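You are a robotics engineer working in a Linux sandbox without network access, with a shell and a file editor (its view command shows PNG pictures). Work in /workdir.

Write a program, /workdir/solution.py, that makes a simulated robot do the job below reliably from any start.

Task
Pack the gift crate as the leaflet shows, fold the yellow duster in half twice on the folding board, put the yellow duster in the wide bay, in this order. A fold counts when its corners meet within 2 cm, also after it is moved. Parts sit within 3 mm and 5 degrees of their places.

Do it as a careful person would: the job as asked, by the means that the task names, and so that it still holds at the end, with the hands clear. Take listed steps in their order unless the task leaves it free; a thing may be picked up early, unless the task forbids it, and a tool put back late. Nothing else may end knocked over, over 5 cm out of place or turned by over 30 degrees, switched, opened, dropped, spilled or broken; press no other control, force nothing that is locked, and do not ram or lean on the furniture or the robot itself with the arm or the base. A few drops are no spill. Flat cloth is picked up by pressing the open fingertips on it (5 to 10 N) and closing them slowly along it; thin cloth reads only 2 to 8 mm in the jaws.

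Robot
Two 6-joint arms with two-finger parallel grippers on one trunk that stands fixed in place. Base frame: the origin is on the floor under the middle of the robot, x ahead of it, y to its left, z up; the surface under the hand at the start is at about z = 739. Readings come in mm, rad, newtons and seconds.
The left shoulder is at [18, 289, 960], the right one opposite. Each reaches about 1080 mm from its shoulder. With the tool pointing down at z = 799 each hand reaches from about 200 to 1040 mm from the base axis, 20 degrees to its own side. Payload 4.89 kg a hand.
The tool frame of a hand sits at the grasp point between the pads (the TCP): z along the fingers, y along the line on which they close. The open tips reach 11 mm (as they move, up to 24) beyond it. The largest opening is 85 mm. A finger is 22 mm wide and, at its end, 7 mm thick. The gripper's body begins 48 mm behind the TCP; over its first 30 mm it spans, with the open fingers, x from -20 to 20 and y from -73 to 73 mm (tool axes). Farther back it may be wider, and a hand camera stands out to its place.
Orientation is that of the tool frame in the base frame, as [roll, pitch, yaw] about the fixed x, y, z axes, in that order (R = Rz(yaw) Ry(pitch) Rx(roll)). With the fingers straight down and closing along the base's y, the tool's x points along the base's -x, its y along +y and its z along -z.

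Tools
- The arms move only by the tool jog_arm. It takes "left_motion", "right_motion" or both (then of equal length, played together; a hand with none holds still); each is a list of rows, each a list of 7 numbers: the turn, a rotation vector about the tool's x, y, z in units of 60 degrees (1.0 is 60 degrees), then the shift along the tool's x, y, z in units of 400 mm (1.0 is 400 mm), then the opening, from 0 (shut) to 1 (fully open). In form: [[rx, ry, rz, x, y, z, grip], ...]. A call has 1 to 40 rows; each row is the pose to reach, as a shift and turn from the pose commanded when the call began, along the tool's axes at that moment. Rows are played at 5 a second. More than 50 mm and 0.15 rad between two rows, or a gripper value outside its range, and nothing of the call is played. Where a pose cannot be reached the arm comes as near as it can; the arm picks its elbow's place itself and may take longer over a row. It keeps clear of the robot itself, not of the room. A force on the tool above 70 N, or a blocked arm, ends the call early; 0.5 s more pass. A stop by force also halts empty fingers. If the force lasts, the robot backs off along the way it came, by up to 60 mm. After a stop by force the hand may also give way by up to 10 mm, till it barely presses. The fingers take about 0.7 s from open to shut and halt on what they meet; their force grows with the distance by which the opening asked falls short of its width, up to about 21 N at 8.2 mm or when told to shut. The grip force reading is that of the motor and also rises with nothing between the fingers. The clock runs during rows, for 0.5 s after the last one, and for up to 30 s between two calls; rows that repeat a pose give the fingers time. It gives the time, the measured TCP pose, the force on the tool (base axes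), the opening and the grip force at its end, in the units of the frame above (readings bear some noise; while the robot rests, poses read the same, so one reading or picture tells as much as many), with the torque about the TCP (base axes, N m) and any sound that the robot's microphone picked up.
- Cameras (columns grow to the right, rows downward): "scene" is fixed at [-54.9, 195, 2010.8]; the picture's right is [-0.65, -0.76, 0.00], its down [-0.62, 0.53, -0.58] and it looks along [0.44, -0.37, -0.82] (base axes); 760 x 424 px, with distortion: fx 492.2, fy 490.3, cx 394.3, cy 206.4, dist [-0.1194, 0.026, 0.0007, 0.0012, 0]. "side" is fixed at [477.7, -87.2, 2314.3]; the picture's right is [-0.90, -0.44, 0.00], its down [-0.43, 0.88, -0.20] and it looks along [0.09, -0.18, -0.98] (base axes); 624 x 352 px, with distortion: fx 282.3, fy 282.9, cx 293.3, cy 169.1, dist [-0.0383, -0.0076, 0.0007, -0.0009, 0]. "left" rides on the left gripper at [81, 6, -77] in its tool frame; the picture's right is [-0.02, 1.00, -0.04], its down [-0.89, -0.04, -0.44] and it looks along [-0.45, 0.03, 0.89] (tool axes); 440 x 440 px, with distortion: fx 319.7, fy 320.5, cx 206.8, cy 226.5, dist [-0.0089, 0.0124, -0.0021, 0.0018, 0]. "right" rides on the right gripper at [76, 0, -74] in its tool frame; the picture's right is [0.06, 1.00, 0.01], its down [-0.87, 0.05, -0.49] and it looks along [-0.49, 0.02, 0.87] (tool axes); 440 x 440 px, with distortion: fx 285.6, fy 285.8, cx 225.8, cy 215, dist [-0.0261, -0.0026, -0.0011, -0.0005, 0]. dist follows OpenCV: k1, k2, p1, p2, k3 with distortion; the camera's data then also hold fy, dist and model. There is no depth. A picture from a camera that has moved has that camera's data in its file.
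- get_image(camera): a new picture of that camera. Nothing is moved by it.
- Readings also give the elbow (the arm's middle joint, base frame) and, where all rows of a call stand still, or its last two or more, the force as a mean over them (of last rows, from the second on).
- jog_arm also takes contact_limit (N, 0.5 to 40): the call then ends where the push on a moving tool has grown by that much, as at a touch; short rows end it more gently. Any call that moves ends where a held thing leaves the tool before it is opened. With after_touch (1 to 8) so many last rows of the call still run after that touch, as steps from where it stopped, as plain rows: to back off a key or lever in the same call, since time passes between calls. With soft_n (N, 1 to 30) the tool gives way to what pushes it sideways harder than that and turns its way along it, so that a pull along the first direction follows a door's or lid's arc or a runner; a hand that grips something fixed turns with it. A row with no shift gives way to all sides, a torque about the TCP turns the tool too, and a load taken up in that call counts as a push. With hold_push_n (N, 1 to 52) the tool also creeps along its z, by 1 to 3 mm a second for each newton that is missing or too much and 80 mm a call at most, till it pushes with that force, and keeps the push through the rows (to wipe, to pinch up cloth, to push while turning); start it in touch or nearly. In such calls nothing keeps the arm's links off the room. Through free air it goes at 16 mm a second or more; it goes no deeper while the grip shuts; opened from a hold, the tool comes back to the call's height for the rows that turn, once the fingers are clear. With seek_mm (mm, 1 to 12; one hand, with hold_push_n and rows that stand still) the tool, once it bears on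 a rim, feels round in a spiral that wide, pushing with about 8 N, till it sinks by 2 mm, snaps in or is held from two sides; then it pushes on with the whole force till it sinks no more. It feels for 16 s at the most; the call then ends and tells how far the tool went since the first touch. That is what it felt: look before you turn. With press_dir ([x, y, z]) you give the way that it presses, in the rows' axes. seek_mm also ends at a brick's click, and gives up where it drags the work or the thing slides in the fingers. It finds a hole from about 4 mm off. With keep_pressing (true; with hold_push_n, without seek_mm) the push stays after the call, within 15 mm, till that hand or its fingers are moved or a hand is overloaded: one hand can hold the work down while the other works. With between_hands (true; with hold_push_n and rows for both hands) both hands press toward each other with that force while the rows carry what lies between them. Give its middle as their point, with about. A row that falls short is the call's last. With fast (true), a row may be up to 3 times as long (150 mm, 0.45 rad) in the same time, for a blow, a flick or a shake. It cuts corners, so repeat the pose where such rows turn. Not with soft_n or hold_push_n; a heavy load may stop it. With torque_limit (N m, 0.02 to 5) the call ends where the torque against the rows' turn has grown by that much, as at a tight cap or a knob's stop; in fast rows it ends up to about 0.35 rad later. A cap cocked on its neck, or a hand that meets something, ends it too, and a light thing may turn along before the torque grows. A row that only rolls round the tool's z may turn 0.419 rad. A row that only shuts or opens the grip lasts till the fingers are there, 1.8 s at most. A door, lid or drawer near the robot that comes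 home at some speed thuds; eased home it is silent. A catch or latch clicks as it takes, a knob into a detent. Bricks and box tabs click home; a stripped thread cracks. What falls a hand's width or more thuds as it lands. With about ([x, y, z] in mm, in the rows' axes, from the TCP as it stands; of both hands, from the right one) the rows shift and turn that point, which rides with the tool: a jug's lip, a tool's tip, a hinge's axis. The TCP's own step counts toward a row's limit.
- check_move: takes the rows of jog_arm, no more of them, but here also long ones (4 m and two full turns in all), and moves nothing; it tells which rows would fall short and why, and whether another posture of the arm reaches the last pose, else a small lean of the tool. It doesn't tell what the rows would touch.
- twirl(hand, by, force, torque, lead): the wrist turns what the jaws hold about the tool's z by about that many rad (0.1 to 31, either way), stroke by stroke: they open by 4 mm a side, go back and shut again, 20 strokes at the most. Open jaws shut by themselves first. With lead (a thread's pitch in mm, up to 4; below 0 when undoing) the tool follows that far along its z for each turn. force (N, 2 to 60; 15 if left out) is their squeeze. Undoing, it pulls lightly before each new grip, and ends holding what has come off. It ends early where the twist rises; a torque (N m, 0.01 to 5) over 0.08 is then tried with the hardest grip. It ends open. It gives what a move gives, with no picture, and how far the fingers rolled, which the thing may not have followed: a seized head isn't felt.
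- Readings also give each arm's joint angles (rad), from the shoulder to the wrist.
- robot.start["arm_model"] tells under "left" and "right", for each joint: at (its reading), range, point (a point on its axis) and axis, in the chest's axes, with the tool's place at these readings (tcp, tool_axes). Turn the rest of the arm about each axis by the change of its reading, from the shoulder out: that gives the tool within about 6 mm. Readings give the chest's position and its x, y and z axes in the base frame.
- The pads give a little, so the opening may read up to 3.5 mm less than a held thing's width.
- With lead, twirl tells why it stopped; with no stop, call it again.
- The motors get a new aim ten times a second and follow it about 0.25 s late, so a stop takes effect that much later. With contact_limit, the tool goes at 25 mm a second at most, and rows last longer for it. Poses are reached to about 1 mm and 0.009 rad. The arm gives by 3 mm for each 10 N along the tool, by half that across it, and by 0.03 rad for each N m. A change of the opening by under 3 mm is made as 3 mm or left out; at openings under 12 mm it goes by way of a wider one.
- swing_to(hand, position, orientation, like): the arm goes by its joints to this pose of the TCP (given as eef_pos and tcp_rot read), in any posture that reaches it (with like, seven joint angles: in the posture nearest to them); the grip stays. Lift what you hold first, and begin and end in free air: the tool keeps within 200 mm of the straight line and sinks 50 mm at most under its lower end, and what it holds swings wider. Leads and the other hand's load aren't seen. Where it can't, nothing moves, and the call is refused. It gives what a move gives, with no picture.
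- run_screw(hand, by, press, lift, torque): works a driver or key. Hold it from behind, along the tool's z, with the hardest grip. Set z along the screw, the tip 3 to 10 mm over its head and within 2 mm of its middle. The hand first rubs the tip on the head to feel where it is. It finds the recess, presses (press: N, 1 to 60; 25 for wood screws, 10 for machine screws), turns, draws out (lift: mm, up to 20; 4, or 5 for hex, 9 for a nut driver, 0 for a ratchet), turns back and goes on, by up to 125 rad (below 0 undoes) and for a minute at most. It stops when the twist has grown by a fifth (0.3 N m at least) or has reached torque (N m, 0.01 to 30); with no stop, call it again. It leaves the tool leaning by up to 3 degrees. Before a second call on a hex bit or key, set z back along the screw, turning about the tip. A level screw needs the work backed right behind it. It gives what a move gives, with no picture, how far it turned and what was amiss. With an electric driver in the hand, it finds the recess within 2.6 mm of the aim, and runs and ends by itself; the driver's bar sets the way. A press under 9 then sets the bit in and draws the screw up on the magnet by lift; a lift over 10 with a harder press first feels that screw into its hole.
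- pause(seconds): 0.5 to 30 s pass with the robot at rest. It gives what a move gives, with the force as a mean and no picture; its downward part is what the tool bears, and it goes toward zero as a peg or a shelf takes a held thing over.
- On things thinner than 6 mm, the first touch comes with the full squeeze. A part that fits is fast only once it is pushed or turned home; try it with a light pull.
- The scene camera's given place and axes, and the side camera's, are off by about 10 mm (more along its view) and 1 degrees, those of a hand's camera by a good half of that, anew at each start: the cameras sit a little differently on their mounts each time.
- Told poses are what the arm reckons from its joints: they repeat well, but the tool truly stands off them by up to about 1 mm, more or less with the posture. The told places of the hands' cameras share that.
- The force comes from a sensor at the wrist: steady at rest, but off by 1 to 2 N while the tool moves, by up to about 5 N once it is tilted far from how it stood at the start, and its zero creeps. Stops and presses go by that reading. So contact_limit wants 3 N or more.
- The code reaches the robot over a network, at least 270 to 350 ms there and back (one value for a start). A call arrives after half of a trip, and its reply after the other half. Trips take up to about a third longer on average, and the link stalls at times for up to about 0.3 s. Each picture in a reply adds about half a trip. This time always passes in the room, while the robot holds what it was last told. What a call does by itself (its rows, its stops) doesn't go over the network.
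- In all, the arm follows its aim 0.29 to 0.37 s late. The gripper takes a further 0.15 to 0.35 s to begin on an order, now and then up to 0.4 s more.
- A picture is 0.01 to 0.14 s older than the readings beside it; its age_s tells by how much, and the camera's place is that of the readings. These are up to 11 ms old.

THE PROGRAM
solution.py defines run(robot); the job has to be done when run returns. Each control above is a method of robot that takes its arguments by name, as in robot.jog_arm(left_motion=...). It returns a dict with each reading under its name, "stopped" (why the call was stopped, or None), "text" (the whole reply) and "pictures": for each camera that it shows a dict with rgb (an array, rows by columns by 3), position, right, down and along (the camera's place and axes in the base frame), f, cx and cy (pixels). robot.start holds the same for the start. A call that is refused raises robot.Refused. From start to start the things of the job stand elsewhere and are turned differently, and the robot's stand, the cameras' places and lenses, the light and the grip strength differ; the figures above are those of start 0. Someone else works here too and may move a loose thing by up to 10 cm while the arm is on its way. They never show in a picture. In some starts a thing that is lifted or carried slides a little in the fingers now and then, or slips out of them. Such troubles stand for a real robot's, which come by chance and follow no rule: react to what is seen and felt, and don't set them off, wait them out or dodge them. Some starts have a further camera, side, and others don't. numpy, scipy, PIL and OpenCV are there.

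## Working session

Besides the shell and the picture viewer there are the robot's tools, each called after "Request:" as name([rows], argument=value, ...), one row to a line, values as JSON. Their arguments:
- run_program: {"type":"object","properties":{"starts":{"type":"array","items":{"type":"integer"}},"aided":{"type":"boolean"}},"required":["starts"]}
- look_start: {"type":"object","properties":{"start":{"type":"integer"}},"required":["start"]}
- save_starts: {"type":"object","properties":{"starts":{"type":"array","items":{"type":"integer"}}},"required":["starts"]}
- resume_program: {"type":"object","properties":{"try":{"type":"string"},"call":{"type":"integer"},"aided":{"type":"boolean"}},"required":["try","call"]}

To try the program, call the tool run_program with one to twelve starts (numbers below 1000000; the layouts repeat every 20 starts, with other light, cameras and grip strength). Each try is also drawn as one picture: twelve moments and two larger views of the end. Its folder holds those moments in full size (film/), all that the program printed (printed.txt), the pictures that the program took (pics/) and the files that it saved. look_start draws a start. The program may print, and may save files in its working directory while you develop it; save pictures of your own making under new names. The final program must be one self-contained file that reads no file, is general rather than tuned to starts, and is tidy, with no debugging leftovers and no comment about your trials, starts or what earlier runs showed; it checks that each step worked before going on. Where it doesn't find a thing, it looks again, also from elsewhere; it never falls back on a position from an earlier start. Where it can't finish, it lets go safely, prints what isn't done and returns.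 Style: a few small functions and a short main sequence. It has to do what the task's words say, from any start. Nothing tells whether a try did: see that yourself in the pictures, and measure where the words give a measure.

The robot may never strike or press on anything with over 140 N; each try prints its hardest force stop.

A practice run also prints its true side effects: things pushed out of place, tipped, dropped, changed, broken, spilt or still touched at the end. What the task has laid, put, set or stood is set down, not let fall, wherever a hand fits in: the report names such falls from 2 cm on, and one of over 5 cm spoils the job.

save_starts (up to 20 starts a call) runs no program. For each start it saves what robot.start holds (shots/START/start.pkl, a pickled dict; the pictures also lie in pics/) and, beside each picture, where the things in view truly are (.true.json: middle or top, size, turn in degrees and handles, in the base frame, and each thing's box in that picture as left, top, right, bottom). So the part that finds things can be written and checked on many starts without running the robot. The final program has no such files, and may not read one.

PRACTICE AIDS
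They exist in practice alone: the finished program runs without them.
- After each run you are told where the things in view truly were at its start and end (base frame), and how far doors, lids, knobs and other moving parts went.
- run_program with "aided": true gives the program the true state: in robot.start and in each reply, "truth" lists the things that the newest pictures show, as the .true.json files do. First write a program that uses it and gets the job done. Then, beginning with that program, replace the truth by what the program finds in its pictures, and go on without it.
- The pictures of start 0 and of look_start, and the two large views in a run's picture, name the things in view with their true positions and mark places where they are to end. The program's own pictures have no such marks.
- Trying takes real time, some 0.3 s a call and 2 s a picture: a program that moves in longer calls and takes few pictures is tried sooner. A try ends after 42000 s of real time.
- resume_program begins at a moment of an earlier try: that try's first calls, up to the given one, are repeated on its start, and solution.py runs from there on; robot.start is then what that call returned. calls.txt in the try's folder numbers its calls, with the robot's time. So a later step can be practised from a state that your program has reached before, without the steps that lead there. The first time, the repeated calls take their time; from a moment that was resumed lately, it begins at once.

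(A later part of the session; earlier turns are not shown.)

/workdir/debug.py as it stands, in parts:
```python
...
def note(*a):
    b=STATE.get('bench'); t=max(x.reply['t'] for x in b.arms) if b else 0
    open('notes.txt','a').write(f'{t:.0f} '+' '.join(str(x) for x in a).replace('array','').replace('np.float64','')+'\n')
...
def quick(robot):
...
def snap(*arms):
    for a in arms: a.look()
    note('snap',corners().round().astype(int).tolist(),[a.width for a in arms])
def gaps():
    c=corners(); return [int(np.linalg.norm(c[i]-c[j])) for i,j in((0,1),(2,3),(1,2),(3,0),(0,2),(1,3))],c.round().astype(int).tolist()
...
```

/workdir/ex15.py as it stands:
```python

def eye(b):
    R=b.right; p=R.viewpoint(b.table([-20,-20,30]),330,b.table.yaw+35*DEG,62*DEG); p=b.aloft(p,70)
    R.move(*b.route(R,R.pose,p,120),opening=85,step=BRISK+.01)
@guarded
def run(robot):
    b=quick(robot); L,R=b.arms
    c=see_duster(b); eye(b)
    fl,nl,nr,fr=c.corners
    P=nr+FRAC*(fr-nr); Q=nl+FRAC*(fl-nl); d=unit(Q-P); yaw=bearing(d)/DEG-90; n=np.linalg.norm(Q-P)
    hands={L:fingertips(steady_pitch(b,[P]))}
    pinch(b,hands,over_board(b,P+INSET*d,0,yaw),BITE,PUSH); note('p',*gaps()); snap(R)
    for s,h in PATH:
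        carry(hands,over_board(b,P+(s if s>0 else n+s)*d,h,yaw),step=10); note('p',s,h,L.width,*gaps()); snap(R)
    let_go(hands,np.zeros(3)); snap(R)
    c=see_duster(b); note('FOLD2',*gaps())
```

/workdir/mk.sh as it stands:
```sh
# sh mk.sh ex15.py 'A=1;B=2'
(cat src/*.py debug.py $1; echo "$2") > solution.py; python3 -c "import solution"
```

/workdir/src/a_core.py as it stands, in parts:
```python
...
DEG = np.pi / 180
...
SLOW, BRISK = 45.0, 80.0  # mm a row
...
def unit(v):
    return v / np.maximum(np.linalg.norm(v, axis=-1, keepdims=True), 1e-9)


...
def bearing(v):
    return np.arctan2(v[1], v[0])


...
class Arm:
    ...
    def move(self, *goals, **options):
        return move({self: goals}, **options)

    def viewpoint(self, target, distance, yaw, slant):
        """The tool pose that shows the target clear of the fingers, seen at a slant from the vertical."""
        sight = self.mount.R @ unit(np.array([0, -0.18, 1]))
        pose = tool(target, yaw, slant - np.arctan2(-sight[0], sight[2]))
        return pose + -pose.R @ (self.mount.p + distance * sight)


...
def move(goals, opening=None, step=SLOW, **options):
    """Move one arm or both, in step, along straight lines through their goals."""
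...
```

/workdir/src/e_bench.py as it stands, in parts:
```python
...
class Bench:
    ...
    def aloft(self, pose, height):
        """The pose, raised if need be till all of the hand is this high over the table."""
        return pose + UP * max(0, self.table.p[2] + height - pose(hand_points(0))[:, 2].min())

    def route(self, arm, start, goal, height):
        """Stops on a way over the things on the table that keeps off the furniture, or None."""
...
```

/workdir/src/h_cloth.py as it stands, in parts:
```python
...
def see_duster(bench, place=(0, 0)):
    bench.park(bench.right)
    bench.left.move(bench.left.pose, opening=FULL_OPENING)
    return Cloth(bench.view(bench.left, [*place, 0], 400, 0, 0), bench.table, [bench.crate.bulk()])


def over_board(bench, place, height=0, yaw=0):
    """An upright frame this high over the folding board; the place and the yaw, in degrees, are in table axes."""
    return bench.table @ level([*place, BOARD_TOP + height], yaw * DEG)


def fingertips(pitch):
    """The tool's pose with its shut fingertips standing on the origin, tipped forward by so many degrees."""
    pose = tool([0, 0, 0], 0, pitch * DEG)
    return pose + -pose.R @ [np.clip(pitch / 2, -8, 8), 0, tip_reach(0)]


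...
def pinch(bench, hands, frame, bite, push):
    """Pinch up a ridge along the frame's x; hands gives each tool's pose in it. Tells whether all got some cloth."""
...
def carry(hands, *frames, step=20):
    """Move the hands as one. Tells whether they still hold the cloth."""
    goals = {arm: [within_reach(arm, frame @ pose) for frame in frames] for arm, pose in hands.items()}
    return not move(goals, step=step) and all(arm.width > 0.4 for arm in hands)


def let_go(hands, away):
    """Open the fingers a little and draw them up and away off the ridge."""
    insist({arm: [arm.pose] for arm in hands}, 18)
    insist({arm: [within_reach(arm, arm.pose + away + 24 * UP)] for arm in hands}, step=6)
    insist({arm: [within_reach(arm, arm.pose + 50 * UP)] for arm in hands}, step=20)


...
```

```bash
cd /workdir && cat src/f_pack.py
```

```text
# ---------------------------------------------------------------- finding the parts

CLEAR_MATCH, FAINT_MATCH = 0.38, 0.2
RACK_FLOOR = 5.0


def find_crate(bench, pictures):
    crate = Crate()
    area, yaws, scales = bench.table @ level([-10, -285, 0]), np.arange(-24, 25, 1.5), np.arange(0.9, 1.15, 0.02)
    crate.spot(pictures[::2], area, (120, 110), yaws, scales, cell=2)
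    scales = crate.scale + np.arange(-0.02, 0.021, 0.008)
    if crate.spot(pictures[1::2], crate.pose, (8, 8), np.arange(-1.5, 2, 0.5), scales) < CLEAR_MATCH:
        raise Failed("the crate is not to be seen")
    crate.fit(pictures, lift=3, growth=0.02)
    return crate


def spot_part(bench, part, pictures):
    """Look for a part in pictures of the rack or the table. Tells whether it is there."""
    others = bench.others(part)
    taken = [bench.crate.bulk()] + [box for other in others for box in other.solids()]
    ground = bench.table + UP * (bench.crate.pose.p[2] - bench.table.p[2])
    if isinstance(part, Slat):
        area, half_size, yaws = level([*RACK_AREA[:2], RACK_FLOOR * part.scale]), (105, 50), range(82, 99)
    else:
        area, half_size, yaws = level([45, -515, 0]), (245, 165), range(0, 90, 4) if isinstance(part, Pot) else [0]
    score = part.spot(pictures, ground @ area, half_size, yaws, taken=taken)
    note("spot", part.name, round(score, 2))
    if score < CLEAR_MATCH:
        part.pose = None
        return False
    part.fit(pictures, others)
    return True


def take_stock(bench):
    """Look all round, set the cameras right and find the crate and its parts."""
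    pictures, around, rack = find_table(bench), {}, []
    bench.park(bench.right)
    for arm in bench.arms:
        around[arm] = circle_crate(bench, arm)
        pictures += around[arm] + bench.views(arm, LEAFLET_AREA, [(260, -arm.side * 20, 45)])
        rack += bench.views(arm, RACK_AREA, [(260, 0, 35), (260, -arm.side * 45, 20), (300, 0, 5)])
    goods = view_goods(bench, 0)
    calibrate(bench.arms, pictures + rack + goods)
    bench.table = fit_board(pictures[:9], bench.table)
    for arm in bench.arms:
        arm.grey = table_grey(around[arm], bench.table)
    bench.crate = find_crate(bench, around[bench.left] + around[bench.right])
    for part in bench.parts:
        part.scale = bench.crate.scale
        spot_part(bench, part, rack if isinstance(part, Slat) else goods)
    for part in bench.parts:
        if part.pose and isinstance(part, Slat) and part.slots:
            face_right_way(bench, part, rack)


def view_goods(bench, turned):
    near = [(350, turned + yaw, slant) for yaw, slant in ((0, 0), (60, 20), (-60, 20), (0, 25))]
    far = [(350, turned - 30, 35), (350, turned, 45)]
    return bench.views(bench.right, GOODS_AREA, near) + bench.views(bench.right, [130, -610, 35], far)


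def face_right_way(bench, slat, pictures):
    """Tell by its slots which way round a divider stands."""
    for direction in ((240, 0, 38), (220, 15, 30), (220, -15, 45), None):
        contrast = slat.slot_contrast(pictures, bench.others(slat)) if pictures else 0
        note("slots", round(contrast, 2))
        if abs(contrast) > 0.05:
            slat.pose = slat.pose @ level([0, 0, 0], np.pi * (contrast < 0))
            return
        pictures = direction and bench.views(bench.right, bench.table.local(slat.pose(15 * UP)), [direction])
    raise Failed(f"the slots of the {slat.name} are not to be seen")


def search(bench, part):
    """Find a part that is not where it was last seen."""
    for turned in (0, 25, -25):
        if isinstance(part, Slat):
            pictures = bench.views(bench.right, RACK_AREA, [(280, turned, 35), (280, turned + 45, 20), (320, 0, 5)])
        else:
            pictures = view_goods(bench, turned)
        if spot_part(bench, part, pictures):
            if isinstance(part, Slat) and part.slots:
                face_right_way(bench, part, pictures)
            return
    raise Failed(f"the {part.name} is not to be found")


def confirm(bench, part, pictures):
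    """Refine a part's pose in close pictures. Tells whether it is still there."""
    before = part.pose
    score = part.spot(pictures, part.pose, (10, 10), [0] if isinstance(part, Round) else range(-6, 7))
    share = part.fit(pictures, bench.others(part), lift=0.3 if len(pictures) > 1 else 1e-4)
    note("confirm", "%.2f %.2f" % (score, share), before.local(part.pose.p).round(1), err(part))
    if score < FAINT_MATCH:
        part.pose = None
    return part.pose is not None


def track_crate(bench, arm, picture, leeway=0.0):
    """Follow the crate and what is in it, once it is off by the leeway. Tells whether the picture was enough."""
    crate, before = bench.crate, bench.crate.pose
    share = crate.fit([picture], bench.others(crate), lift=0.3)
    shift = np.linalg.norm(crate.pose.p - before.p)
    note("crate", "%.2f" % share, before.local(crate.pose.p).round(1), err(crate))
    steady = share > 0.35 and shift < 4
    if not steady:
        ahead = bench.ahead(arm, before.p)
        pictures = bench.views(arm, bench.table.local(before.p), [(400, ahead + yaw, 10, 180) for yaw in (-40, 40, 0)])
        if crate.spot(pictures, before, (120, 120), np.arange(-30, 31, 1.5), cell=2) < FAINT_MATCH:
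            raise Failed("the crate is not to be seen")
        crate.spot(pictures, crate.pose, (4, 4), np.arange(-1.5, 2, 0.5))
        crate.fit(pictures)
        note("REFOUND crate", err(crate))
    elif shift < leeway:
        crate.pose = before
    for part in bench.packed:
        part.pose = crate.pose @ before.inverse() @ part.pose
    return steady


def close_view(bench, arm, part, like):
    """Pictures, one or none, from close above a part, with the hand turned as in the pose given."""
    yaw = (bearing(-like.R[:, 0]) - bench.table.yaw) / DEG
    return bench.views(arm, bench.table.local(part.pose(part.scale * part.height * UP)), [(220, yaw, 0)])


# ---------------------------------------------------------------- packing

def clearance(pose, opening, obstacles):
    """How far the hand stays from the obstacles on its way straight down to the pose."""
    points = pose(hand_points(opening)) + np.arange(0, 61, 12)[:, None, None] * UP
    return min(box.distance(points).min() for box in obstacles)


def grip_on(part, pitch):
    """The tool's pose in the frame of a part that it holds as deeply as it may."""
    depth = part.scale * (part.height - part.hold[2])
    pose = tool(part.scale * np.array(part.hold) + depth / 2 * UP, 0, pitch * DEG)
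    past_middle = (depth / 2 - 11 * abs(np.sin(pitch * DEG))) / np.cos(pitch * DEG)
    return pose @ Pose([0, 0, past_middle - tip_reach(part.scale * part.width)])


def best_stance(bench, arm, part, frames, pitch, opening):
    """Of several frames of the part, the one in which this grip is easiest, and how easy."""
    obstacles = [box for other in bench.others(part) for box in other.solids()]
    stances = [(-np.inf, None)]
    for frame in frames:
        pose = frame @ grip_on(part, pitch)
        over = bench.aloft(pose, carrying_height(part))
        if arm.reaches(pose) and arm.reaches(over):
            room, gap = min(bench.room(arm, pose), bench.room(arm, over)), clearance(pose, opening, obstacles)
            if room > 22 and gap > 0:
                _, stretch, roll = arm.posture(pose)
                strain = abs(roll) + max(stretch - 760, 0) / 20
                stances.append((2 * min(gap, 5) + min(room, 60) / 10 - strain, frame))
    return max(stances, key=lambda stance: stance[0])


def carrying_height(part):
    return part.scale * (105 + part.hold[2]) + 10


def openings(part):
    """The jaws' opening to take a part and to let go of it."""
    width = part.scale * part.width
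    return width + 16, max(width + 5, 15)


def plan_transfer(bench, part, goal, arms=None):
    """The arm and its poses to take the part and to set it at the goal, or None."""
    best = (-np.inf, None)
    for arm, pitch in itertools.product(arms or bench.arms, range(-40, 41, 10)):
        for grip_turns in [part.grip_turns] if len(part.turns) > 1 else zip(part.grip_turns):
            frames = ([pose @ level([0, 0, 0], angle * DEG) for angle in grip_turns] for pose in (part.pose, goal))
            (ease, start), (more, end) = (best_stance(bench, arm, part, choice, pitch, opening)
                                          for choice, opening in zip(frames, openings(part)))
            ease += more - (pitch / 14) ** 2 - 2 * bench.parked(arm)
            if ease > best[0]:
                best = ease, (arm, start @ grip_on(part, pitch), end @ grip_on(part, pitch))
    return best[1]


def seat_of(bench, part):
    x, y, angle = bench.parts[part]
    return bench.crate.pose @ level(bench.crate.scale * np.array([x, y, Crate.FLOOR]), angle * DEG)


def pick_up(bench, part, arm, grip):
    """Look at the part and take it with the grip that is given in its frame. Tells whether the jaws hold it."""
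    start = part.pose @ grip
    pictures = close_view(bench, arm, part, start)
    bench.travel(arm, bench.aloft(start, 105), FULL_OPENING, 105)
    if not confirm(bench, part, [arm.look()]) or not confirm(bench, part, pictures + [arm.picture]):
        return False
    arm.move(arm.pose, opening=openings(part)[0])
    stopped = arm.move(part.pose @ grip, step=5, contact_limit=7)
    if not stopped:
        arm.move(arm.pose, opening=0)
    note("grip", stopped, arm.width, inhand(part, arm, grip))
    if stopped or abs(arm.width + 0.5 - part.scale * part.width) > 3:
        withdraw(bench, arm, openings(part)[0])
        return False
    arm.load = [box.corners() for box in part.solids(grip.inverse())]
    part.pose = None
    arm.move(arm.pose + 20 * UP, step=8)
    return True


def withdraw(bench, arm, opening):
    arm.load = []
    arm.move(arm.pose, opening=opening)
    arm.move(arm.pose, arm.pose + 25 * UP, step=12)
    arm.move(bench.aloft(arm.pose, 105))
    arm.move(arm.pose, opening=FULL_OPENING)


def touch_down(arm, pose, limit):
    """Go down to the pose till something bears. Returns how far above the pose that was."""
    if arm.pose.p[2] < pose.p[2] + 14 or not arm.move(pose + 8 * UP, step=4, contact_limit=limit):
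        arm.move(pose + -4 * UP, step=3, contact_limit=limit)
    return arm.pose.p[2] - pose.p[2]


def sway(arm, pose, width):
    """Rock the two ends of a board from side to side, each at its own pace, while bearing down lightly."""
    beat = np.linspace(0, 1, 33)
    near, far = (width * np.sin(2 * np.pi * swings * beat) for swings in (4, 3))
    arm.play([level(pose.p + pose.R[:, 1] * (a + b) / 2 - depth * UP, (a - b) / 160) @ Pose(np.zeros(3), pose.R)
              for a, b, depth in zip(near, far, 3.5 * beat)], contact_limit=14)


def slot_in(slat, arm, pose):
    """Lower a board into its grooves, feeling for them where it catches. Tells whether it went in."""
    above = touch_down(arm, pose, 5)
    for width, along in ((1.5, 0), (2.5, 0), (2, 3), (2, -3), (3.5, 0)):
        on_rim, before = above > 30 * slat.scale, above
        note("down", round(above, 1))
        if above < 5:
            break
        if on_rim:
            aim = pose + along * unit(np.cross(pose.R[:, 1], UP))
            arm.move(arm.pose + 3 * UP, aim + (above + 3) * UP, aim + above * UP, step=3)
        sway(arm, arm.pose, width if on_rim else 1.2)
        above = touch_down(arm, Pose([*arm.pose.p[:2], pose.p[2]], pose.R), 7)
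        if not on_rim and before - above < 5:
            break
    return above < 5


def set_in_bay(bench, part, arm, grip):
    """Stand the held part in the wide bay, where it can be taken afresh."""
    bay = bench.crate.bay() @ Pose([-8, 0, 0])
    for frame in (bay @ level([0, 0, 0], angle * DEG) for angle in part.grip_turns):
        over = bench.aloft(frame @ grip, carrying_height(part))
        if arm.reaches(frame @ grip) and bench.route(arm, arm.pose, over, carrying_height(part)):
            bench.travel(arm, over, None, carrying_height(part), SLOW)
            if touch_down(arm, frame @ grip, 15) > 3:
                arm.move(arm.pose, opening=part.scale * part.width + 7)
                touch_down(arm, frame @ grip + 4 * UP, 8)
                arm.move(arm.pose, opening=0)
            part.pose = frame
            return withdraw(bench, arm, openings(part)[0])
    raise Failed(f"the {part.name} cannot be set down")


def bring_over(bench, part, arm, grip, seated):
    """Carry the part to just over its place; seated is the tool's pose there. Tells whether it is still held."""
    high, sightings = carrying_height(part), 0
    for _ in range(6):
        end = bench.crate.pose @ seated
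        goal = end + part.scale * (Crate.RIM - Crate.FLOOR + 20) * UP if sightings else bench.aloft(end, high)
        stopped = bench.travel(arm, goal, None, high, SLOW)
        arm.look()
        note("held", arm.width, inhand(part, arm, grip))
        if stopped or arm.width < 2:
            return False
        steady = track_crate(bench, arm, arm.picture, leeway=0 if isinstance(part, Slat) else 2.5)
        sightings = sightings + 1 if steady else 0
        if sightings == 2:
            break
    return True


def press_home(bench, slat, arm):
    """Press on a board with the shut fingers, which also tells how high it stands."""
    top = slat.pose(slat.scale * np.array([slat.hold[0], 0, slat.height]))
    lowest = arm.pose([np.clip(-110 * arm.pose.R[2, 0], -11, 11), 0, tip_reach(0)])
    over, touching = arm.pose, arm.pose + (top - lowest)
    arm.move(over, opening=0)
    slat.pose = slat.pose + touch_down(arm, touching, 8) * UP
    arm.move(over)
    arm.move(over, opening=FULL_OPENING)


def is_seated(bench, part, arm):
    """Check a part against its place: a board by touch, and goods from above."""
    if isinstance(part, Slat):
        press_home(bench, part, arm)
    pictures = close_view(bench, arm, part, arm.pose) or [arm.look()]
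    track_crate(bench, arm, pictures[0])
    if isinstance(part, Slat):
        note("SET", part.name, seat_err(part))
        note("home", round(seat_of(bench, part).local(part.pose.p)[2], 1))
        return abs(seat_of(bench, part).local(part.pose.p)[2]) < 3.2
    if not confirm(bench, part, pictures):
        return False
    off = seat_of(bench, part).inverse() @ part.pose
    askew = 0 if isinstance(part, Round) else abs(wrap(off.yaw, np.pi / 2)) / DEG
    note("SET", part.name, off.p[:2].round(1), round(askew, 1), seat_err(part))
    return np.hypot(*off.p[:2]) < 2.0 and askew < 3.5


def transfer(bench, part):
    """Take the part from where it was last seen and set it in its place. Tells whether it sits there."""
    plan = plan_transfer(bench, part, seat_of(bench, part))
    if plan is None:
        raise Failed(f"no hand gets at the {part.name}")
    arm, start, end = plan
    grip, seated = part.pose.inverse() @ start, bench.crate.pose.inverse() @ end
    note("PLAN", part.name, arm.name, round(np.arcsin(-start.R[2, 0]) / DEG))
    if not pick_up(bench, part, arm, grip):
        return False
    if not bring_over(bench, part, arm, grip, seated):
        note("LOST")
        withdraw(bench, arm, FULL_OPENING)
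        return False
    end = bench.crate.pose @ seated
    if not (slot_in(part, arm, end) if isinstance(part, Slat) else touch_down(arm, end, 5) < 25):
        note("BLOCKED", inhand(part, arm, grip))
        arm.move(end + 70 * UP, step=8)
        set_in_bay(bench, part, arm, grip)
        return False
    note("down", round(arm.pose.p[2] - end.p[2], 1), inhand(part, arm, grip))
    part.pose = bench.crate.pose @ seated @ grip.inverse()
    withdraw(bench, arm, openings(part)[1])
    return is_seated(bench, part, arm)


def pack(bench, part):
    for _ in range(6):
        if part.pose is None:
            search(bench, part)
        if transfer(bench, part):
            bench.packed.append(part)
            part.pose = seat_of(bench, part)
            if isinstance(part, Slat):
                bench.crate.add_top(bench.crate.pose.local(part.pose(part.scale * part.top)) / part.scale)
            return
    raise Failed(f"the {part.name} does not go in")
```

```bash
cd /workdir; ls runs | tail -30; cat t_side.py t_cloth.py csum.sh
```

```text
035_start2
035_start7
035_start8
036_start1
036_start10
036_start13
036_start8
037_start1
037_start10
037_start13
037_start2
037_start7
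037_start8
038_start1
038_start11
038_start13
038_start3
038_start4
038_start5
038_start8
038_start9
039_start0
039_start12
039_start13
039_start2
039_start3
039_start7
040_start13
041_start13
042_start13
# raw pictures of a run from the given look index on
from dev import *
import cv2,numpy as np
ims=[]
for d in sys.argv[3:]:
    d=sorted(glob.glob('runs/'+d+'*'))[0]; J=json.load(open(d+'/log.json'))['looks']
    fs=[f for f in sorted(glob.glob(d+'/pics/*.png'),key=lambda f:int(f.split('/')[-1].split('_')[0])) if f.split('_')[-1] in('left.png','right.png')][-len(J):]
    for f in fs[-int(sys.argv[2]):]:
        im=cv2.imread(f)[::-1,::-1,::-1]; ims.append(np.ascontiguousarray(im[90:410,40:400]))
sc=float(sys.argv[1]); save('v/a.png',cv2.resize(tile(ims,min(int(sys.argv[2]),int(1700/360/sc))),None,fx=sc,fy=sc,interpolation=cv2.INTER_AREA))
from dev import *
exec(use('a_','b_','c_','g_'))
rows=[]; sc=float(sys.argv[1]); last=int(sys.argv[2])
for d in sys.argv[3:]:
    s=d.split('start')[1]; ims=[]
    for p,l in looks(globals(),d):
        if not any('duster' in n for n in l['by']): continue
        table=level(l['table'][:3],l['table'][3]); T=get(l['truth'] or [],'duster'); C=table.local(T[0]['own_corners']) if T else np.zeros((0,3)); op=T[0]['lies_open'] if T else ''
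        if l['width']<50: ims.append(p.rgb[::-1,::-1][20:420,20:420])
        elif 'see_duster' not in l['by']: o=np.array([-60,-285,0]); ims.append(cv2.resize(clothim(globals(),p,table@Pose(o),None,C-o,140,txt=f'bay {op}'),(400,400)))
        else:
            try: c=Cloth(p,table,[Box(table,[-300,-500,0],[300,-175,50])])
            except Failed: c=None
            ims.append(clothim(globals(),p,table,c,C,txt=f'{s} t{l["t"]:.0f} {op} {c.area//100 if c else 0}'))
    rows+=ims[-last:]
save('v/a.png',cv2.resize(tile(rows,min(len(rows),int(1600/400/sc))),None,fx=sc,fy=sc,interpolation=cv2.INTER_AREA))
# sh csum.sh 039 [pattern]
for d in runs/$1*; do echo "== $d rounds $(grep -c ROUND $d/notes.txt)"; grep -v 'left the tool.*insist slide' $d/notes.txt | grep -E "${2:-!!|>>|CRASH|pinched|laid|FOLD|SLID|BAY}" | cut -c1-170; done
```

```bash
cd /workdir && cat runs/042_start13/notes.txt | cut -c1-220 | head -40; grep get_image runs/042_start13/calls.txt | cut -c1-80; python3 t_side.py 0.8 10 042
```

```text
182   see 0.5 [138. 265.] 1.073 3 [127 262 128 244]
191   load 1 [  8. -10.]
202   see 0.51 [275. 135.] 1.08 33 [269 119 258 130]
202 turned [9, 5, 261, 265, 270, 256] [[-193, 38, 1], [-187, 45, 1], [37, 180, 2], [33, 177, 1]]
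212   load 1 [14.  0.]
216 !! left stopped in row 2 (left hand): the held thing left the tool; the commanded pose is now the measured one [-2.2 -1.2 -4.2] insist slide
220   see 0.5 [265. 133.] 1.082 3 [254 122 253 127]
220 placed [5, 6, 252, 250, 257, 246] [[-220, 29, -5], [-216, 30, -1], [36, 42, 7], [30, 41, 6]]
220 [ 37.61 -22.  ] [-215.29  -32.13]
230 !! left the arm fell short [-8.18 -1.32 64.98] move take_edge
230 >> left hand out of reach, approached as far as the arm can: row 1 (row 1: the arm would meet the robot's body; short by 13.0 mm and 0.0 rad)
230 >> left joints allow a turn about the tool's z of: [1.745, -4.189]
231 !! left the arm fell short [-31.64  -7.44  63.98] move take_edge
231 >> left hand out of reach, approached as far as the arm can: row 1 (row 1: the arm would meet the robot's body; short by 8.0 mm and 0.0 rad)
231 >> left joints allow a turn about the tool's z of: [1.745, 0.0]
231 snap [[-220, 29, -5], [-216, 30, -1], [36, 42, 7], [30, 41, 6]] [75.2, 84.7]
234 snap [[-221, 29, 0], [-216, 30, 1], [36, 42, 7], [30, 41, 6]] [77.2, 84.7]
237 !! left the arm fell short [11.26  2.28  5.87] take_edge run
237 >> left hand out of reach, approached as far as the arm can: row 7 (row 7: the arm would meet the robot's body; short by 6.0 mm and 0.0 rad)
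237 >> left joints allow a turn about the tool's z of: [1.745, -4.189]
239 snap [[-215, 29, 1], [-208, 27, 2], [36, 42, 7], [30, 41, 6]] [0.0, 84.7]
239 took 0.0 [7, 6, 245, 245, 251, 238] [[-215, 29, 1], [-208, 27, 2], [36, 42, 7], [30, 41, 6]]
242 p 0.2 0.0 [6, 6, 254, 251, 257, 247] [[-221, 26, -6], [-217, 28, -1], [36, 42, 7], [30, 41, 6]]
242 snap [[-221, 26, -6], [-217, 28, -1], [36, 42, 7], [30, 41, 6]] [84.7]
246 p 0.5 0.0 [6, 6, 254, 251, 257, 247] [[-221, 26, -6], [-217, 28, -1], [36, 42, 7], [30, 41, 6]]
246 snap [[-221, 26, -6], [-217, 28, -1], [36, 42, 7], [30, 41, 6]] [84.7]
249 p 0.78 0.0 [6, 6, 254, 251, 257, 247] [[-221, 26, -6], [-217, 28, -1], [36, 42, 7], [30, 41, 6]]
249 snap [[-221, 26, -6], [-217, 28, -1], [36, 42, 7], [30, 41, 6]] [84.7]
252 p 1 0.0 [6, 6, 254, 251, 257, 247] [[-221, 26, -6], [-217, 28, -1], [36, 42, 7], [30, 41, 6]]
252 snap [[-221, 26, -6], [-217, 28, -1], [36, 42, 7], [30, 41, 6]] [84.7]
257 snap [[-221, 26, -6], [-217, 28, -1], [37, 42, 6], [30, 41, 6]] [84.7]
265   see 0.5 [240. 134.] 1.068 4 [229 125 232 127]
265 FOLD2 [6, 7, 255, 251, 258, 247] [[-221, 26, -6], [-217, 28, -1], [37, 42, 6], [30, 41, 6]]
1 0.2 s get_image
6 7.6 s get_image
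15 25.2 s get_image
24 42.2 s get_image
35 65.4 s get_image
43 80.0 s get_image
55 106.9 s get_image
72 157.5 s get_image
82 177.2 s get_image
83 177.6 s get_image
87 182.0 s get_image
97 202.5 s get_image
107 220.5 s get_image
112 231.5 s get_image
113 232.0 s get_image
115 234.1 s get_image
116 234.6 s get_image
119 239.3 s get_image
120 239.8 s get_image
122 242.8 s get_image
124 246.0 s get_image
126 249.0 s get_image
128 251.8 s get_image
132 257.0 s get_image
136 265.3 s get_image
```

View /workdir/v/a.png

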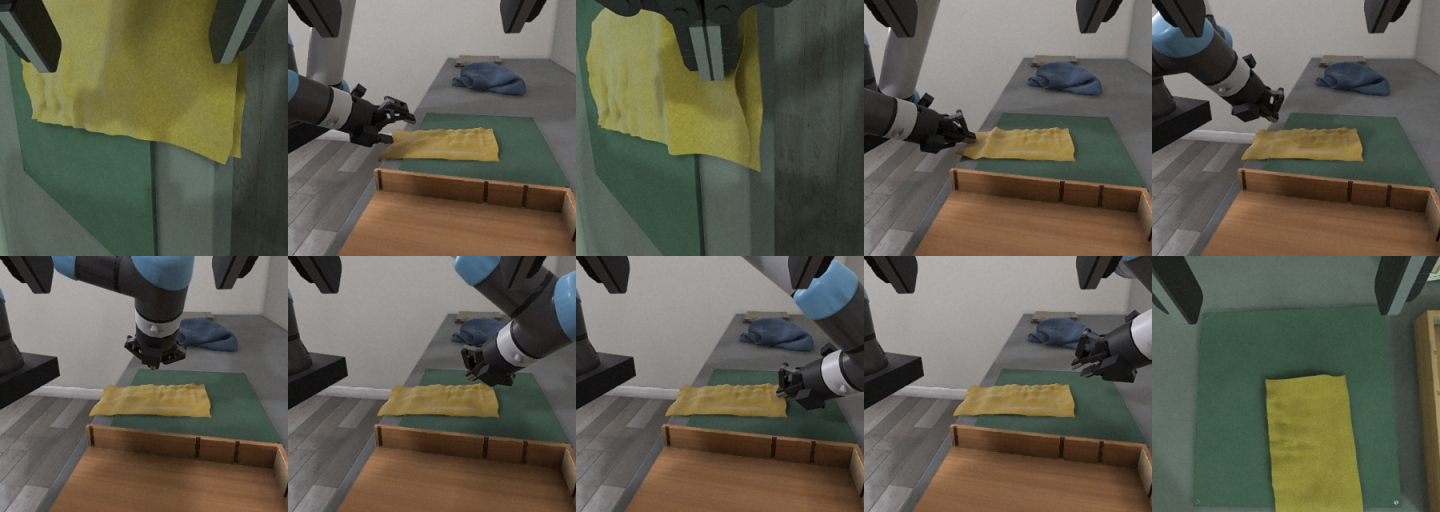

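View /workdir/start0/pics/000_scene.png

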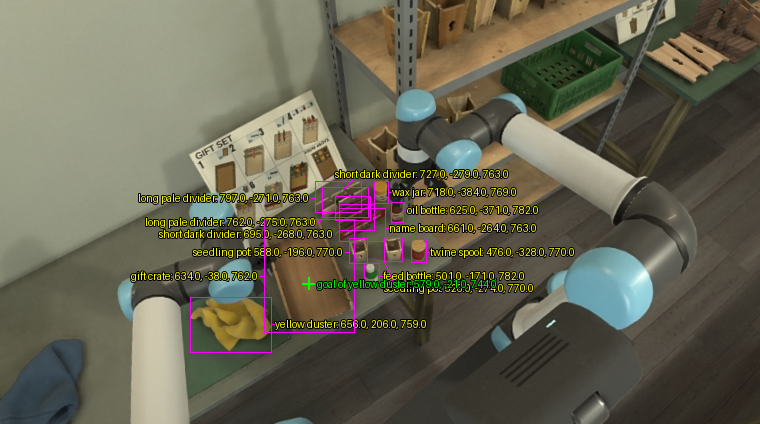

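```bash
cd /workdir
cut -c1-150 runs/040_start13/notes.txt | grep -v snap; cat > ex17.py <<'E'

def eye(b):
    R=b.right; p=R.viewpoint(b.table([-70,10,20]),400,b.table.yaw+32*DEG,66*DEG); p=b.aloft(p,70)
    R.move(*b.route(R,R.pose,p,120),opening=85,step=BRISK+.01)
@guarded
def run(robot):
    b=quick(robot); L,R=b.arms
    c=see_duster(b); eye(b)
    fl,nl,nr,fr=c.corners
    P=nr+FRAC*(fr-nr); Q=nl+FRAC*(fl-nl); d=unit(Q-P); yaw=bearing(-d)/DEG; n=np.linalg.norm(Q-P)
    pinch(b,{L:fingertips(P0)},over_board(b,P+INSET*d,0,yaw),BITE,PUSH); note('p',*gaps()); snap(R)
    for s,h,pitch in PATH:
        hands={L:fingertips(pitch)}
        carry(hands,over_board(b,P+(s if s>0 else n+s)*d,h,yaw),step=10); note('p',s,h,L.width,*gaps()); snap(R)
    let_go(hands,b.table.R@[*(20*d),0]); snap(R)
    c=see_duster(b); note('FOLD2',*gaps())
E
sh mk.sh ex17.py 'FRAC=.45;INSET=10;BITE=40;PUSH=22;P0=-28;PATH=[(55,45,-10),(125,72,15),(-75,48,35),(-35,18,42)]'
```

```text
162   see 0.52 [135. 272.] 1.063 -1 [129 267 125 254]
174 !! left None [ 0.51 -0.61  7.64] press pinch
176   load 1 [22. -1.]
176 pressed l {0: 56, 1: 54, 2: 242, 3: 236} 45.5 F 22
183 shut l {0: 46, 1: 44, 2: 225, 3: 220} 7.3 F 20
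185 !! left None [-1.6  0.7 -6.8] insist pinch
185 pinched [2.4]
185 p [13, 4, 253, 257, 262, 248] [[-98, -143, 6], [-108, -134, 6], [-115, 119, 7], [-114, 115, 6]]
188 p 70 45 2.4 [39, 4, 220, 209, 213, 215] [[-97, -94, 6], [-109, -98, 43], [-115, 119, 7], [-114, 115, 6]]
190 p 130 70 2.4 [34, 4, 160, 145, 149, 156] [[-98, -28, 29], [-109, -32, 61], [-115, 119, 7], [-114, 115, 6]]
193 p 190 55 2.4 [24, 4, 99, 102, 106, 95] [[-93, 17, 30], [-108, 28, 46], [-115, 119, 7], [-114, 115, 6]]
196 p -25 15 2.9 [25, 4, 58, 73, 76, 54] [[-78, 56, 29], [-101, 68, 29], [-115, 120, 7], [-114, 116, 6]]
209   see 0.22 [140. 127.] 1.107 0 [123  95 134 122]
209 FOLD2 [18, 4, 50, 62, 65, 47] [[-95, 62, 32], [-108, 76, 32], [-115, 120, 7], [-114, 116, 6]]
```

Request:
resume_program(try="039_start13", call=72, aided=true)

```text
start 13: the program ran to its end; ended at 211 s after 35 calls; force stops 0; side effects: none; picture: runs/043_start13/film.png
truly, at the start (base frame, mm): long pale divider middle [829.0, 63.0, 772.0], turned -77.0 degrees; short dark divider middle [761.0, 48.0, 772.0], turned -77.0 degrees; long pale divider middle [727.0, 40.0, 772.0], turned 103.0 degrees; short dark divider middle [795.0, 56.0, 772.0], turned -77.0 degrees; name board middle [863.0, 71.0, 772.0], turned 103.0 degrees; feed bottle middle [584.0, -3.0, 792.0], turned 75.0 degrees; twine spool middle [658.0, -40.0, 780.0], turned 153.0 degrees; oil bottle middle [597.0, -100.0, 792.0], turned 27.0 degrees; seedling pot middle [533.0, -33.0, 779.0], turned -76.0 degrees; wax jar middle [559.0, 80.0, 779.0], turned -110.0 degrees; seedling pot middle [660.0, 96.0, 779.0], turned 20.0 degrees; yellow duster middle [571.0, 527.0, 769.0], its own corners [[622.0, 634.0, 770.0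], [665.0, 566.0, 757.0], [501.0, 420.0, 753.0], [473.0, 575.0, 753.0]], 37% lying open; wide bay top [562.0, 227.0, 753.0], turned -79.0 degrees; gift crate middle [621.0, 238.0, 771.0], turned -79.0 degrees
truly, at the end (base frame, mm): long pale divider middle [829.0, 63.0, 772.0], turned -77.0 degrees; short dark divider middle [761.0, 48.0, 772.0], turned -77.0 degrees; long pale divider middle [727.0, 40.0, 772.0], turned 103.0 degrees; short dark divider middle [795.0, 56.0, 772.0], turned -77.0 degrees; name board middle [863.0, 71.0, 772.0], turned 103.0 degrees; feed bottle middle [584.0, -3.0, 792.0], turned 75.0 degrees; twine spool middle [658.0, -40.0, 780.0], turned 153.0 degrees; oil bottle middle [597.0, -100.0, 792.0], turned 27.0 degrees; seedling pot middle [533.0, -33.0, 779.0], turned -76.0 degrees; wax jar middle [559.0, 80.0, 779.0], turned -110.0 degrees; seedling pot middle [660.0, 96.0, 779.0], turned 20.0 degrees; yellow duster middle [523.0, 516.0, 756.0], its own corners [[500.0, 372.0, 753.0], [543.0, 438.0, 755.0], [437.0, 633.0, 754.0], [439.0, 627.0, 753.0]], 49% lying open; folding board top [583.0, 531.0, 752.0], turned -77.0 degrees; wide bay top [562.0, 227.0, 753.0], turned -79.0 degrees; gift crate middle [621.0, 238.0, 771.0], turned -79.0 degrees
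```

```bash
cd /workdir && cut -c1-170 runs/043*/notes.txt | grep -v snap; python3 t_side.py 1.1 7 043
```

```text
162   see 0.52 [135. 272.] 1.064 -1 [129 267 125 254]
174 !! left None [ 0.58 -0.24  8.24] press pinch
183   load 7 [4. 1.]
183 pressed l {0: 62, 1: 60, 2: 257, 3: 251} 40.5 F 4
188 shut l {0: 55, 1: 45, 2: 252, 3: 247} 2.0 F 4
189 pinched [2.0]
189 p [12, 5, 258, 261, 266, 253] [[-116, -135, 6], [-106, -127, 7], [-120, 131, 7], [-119, 126, 6]]
192 p 55 45 2.0 [53, 5, 232, 261, 266, 227] [[-116, -135, 6], [-78, -98, 9], [-120, 131, 7], [-119, 126, 6]]
194 !! left the arm fell short [  5.05 -24.06 -10.73] carry run
194 >> left hand out of reach, approached as far as the arm can: row 6 (row 6: the arm would meet the other arm; short by 8.0 mm and 0.052 rad)
194 >> left joints allow a turn about the tool's z of: [1.222, -4.887]
194 p 125 72 2.0 [80, 6, 211, 261, 267, 205] [[-116, -135, 6], [-74, -73, 34], [-119, 132, 7], [-119, 126, 6]]
196 !! left the arm fell short [ 19.43 -92.43  14.12] carry run
196 >> left hand out of reach, approached as far as the arm can: row 1 (row 1: the arm would meet the other arm; short by 10.0 mm and 0.052 rad)
196 >> left joints allow a turn about the tool's z of: [1.222, -4.887]
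196 p -75 48 2.0 [79, 6, 211, 261, 267, 205] [[-116, -135, 6], [-75, -73, 34], [-119, 132, 7], [-119, 126, 6]]
197 !! left the arm fell short [  28.21 -134.41   45.16] carry run
197 >> left hand out of reach, approached as far as the arm can: row 1 (row 1: the arm would meet the other arm; short by 10.0 mm and 0.035 rad)
197 >> left joints allow a turn about the tool's z of: [1.222, -4.887]
197 p -35 18 2.0 [79, 6, 211, 261, 267, 205] [[-116, -135, 6], [-75, -73, 34], [-119, 132, 7], [-119, 126, 6]]
201 !! left the arm fell short [  4.5  -18.88 -22.1 ] insist let_go
201 >> left hand out of reach, approached as far as the arm can: row 2 (row 2: the arm would meet the other arm; short by 8.0 mm and 0.0 rad)
201 >> left joints allow a turn about the tool's z of: [1.047, -4.887]
211   see 0.49 [135. 271.] 1.121 -1 [131 267 100 258]
211 FOLD2 [78, 6, 221, 262, 268, 215] [[-117, -136, 6], [-60, -82, 8], [-119, 132, 7], [-119, 126, 6]]
```

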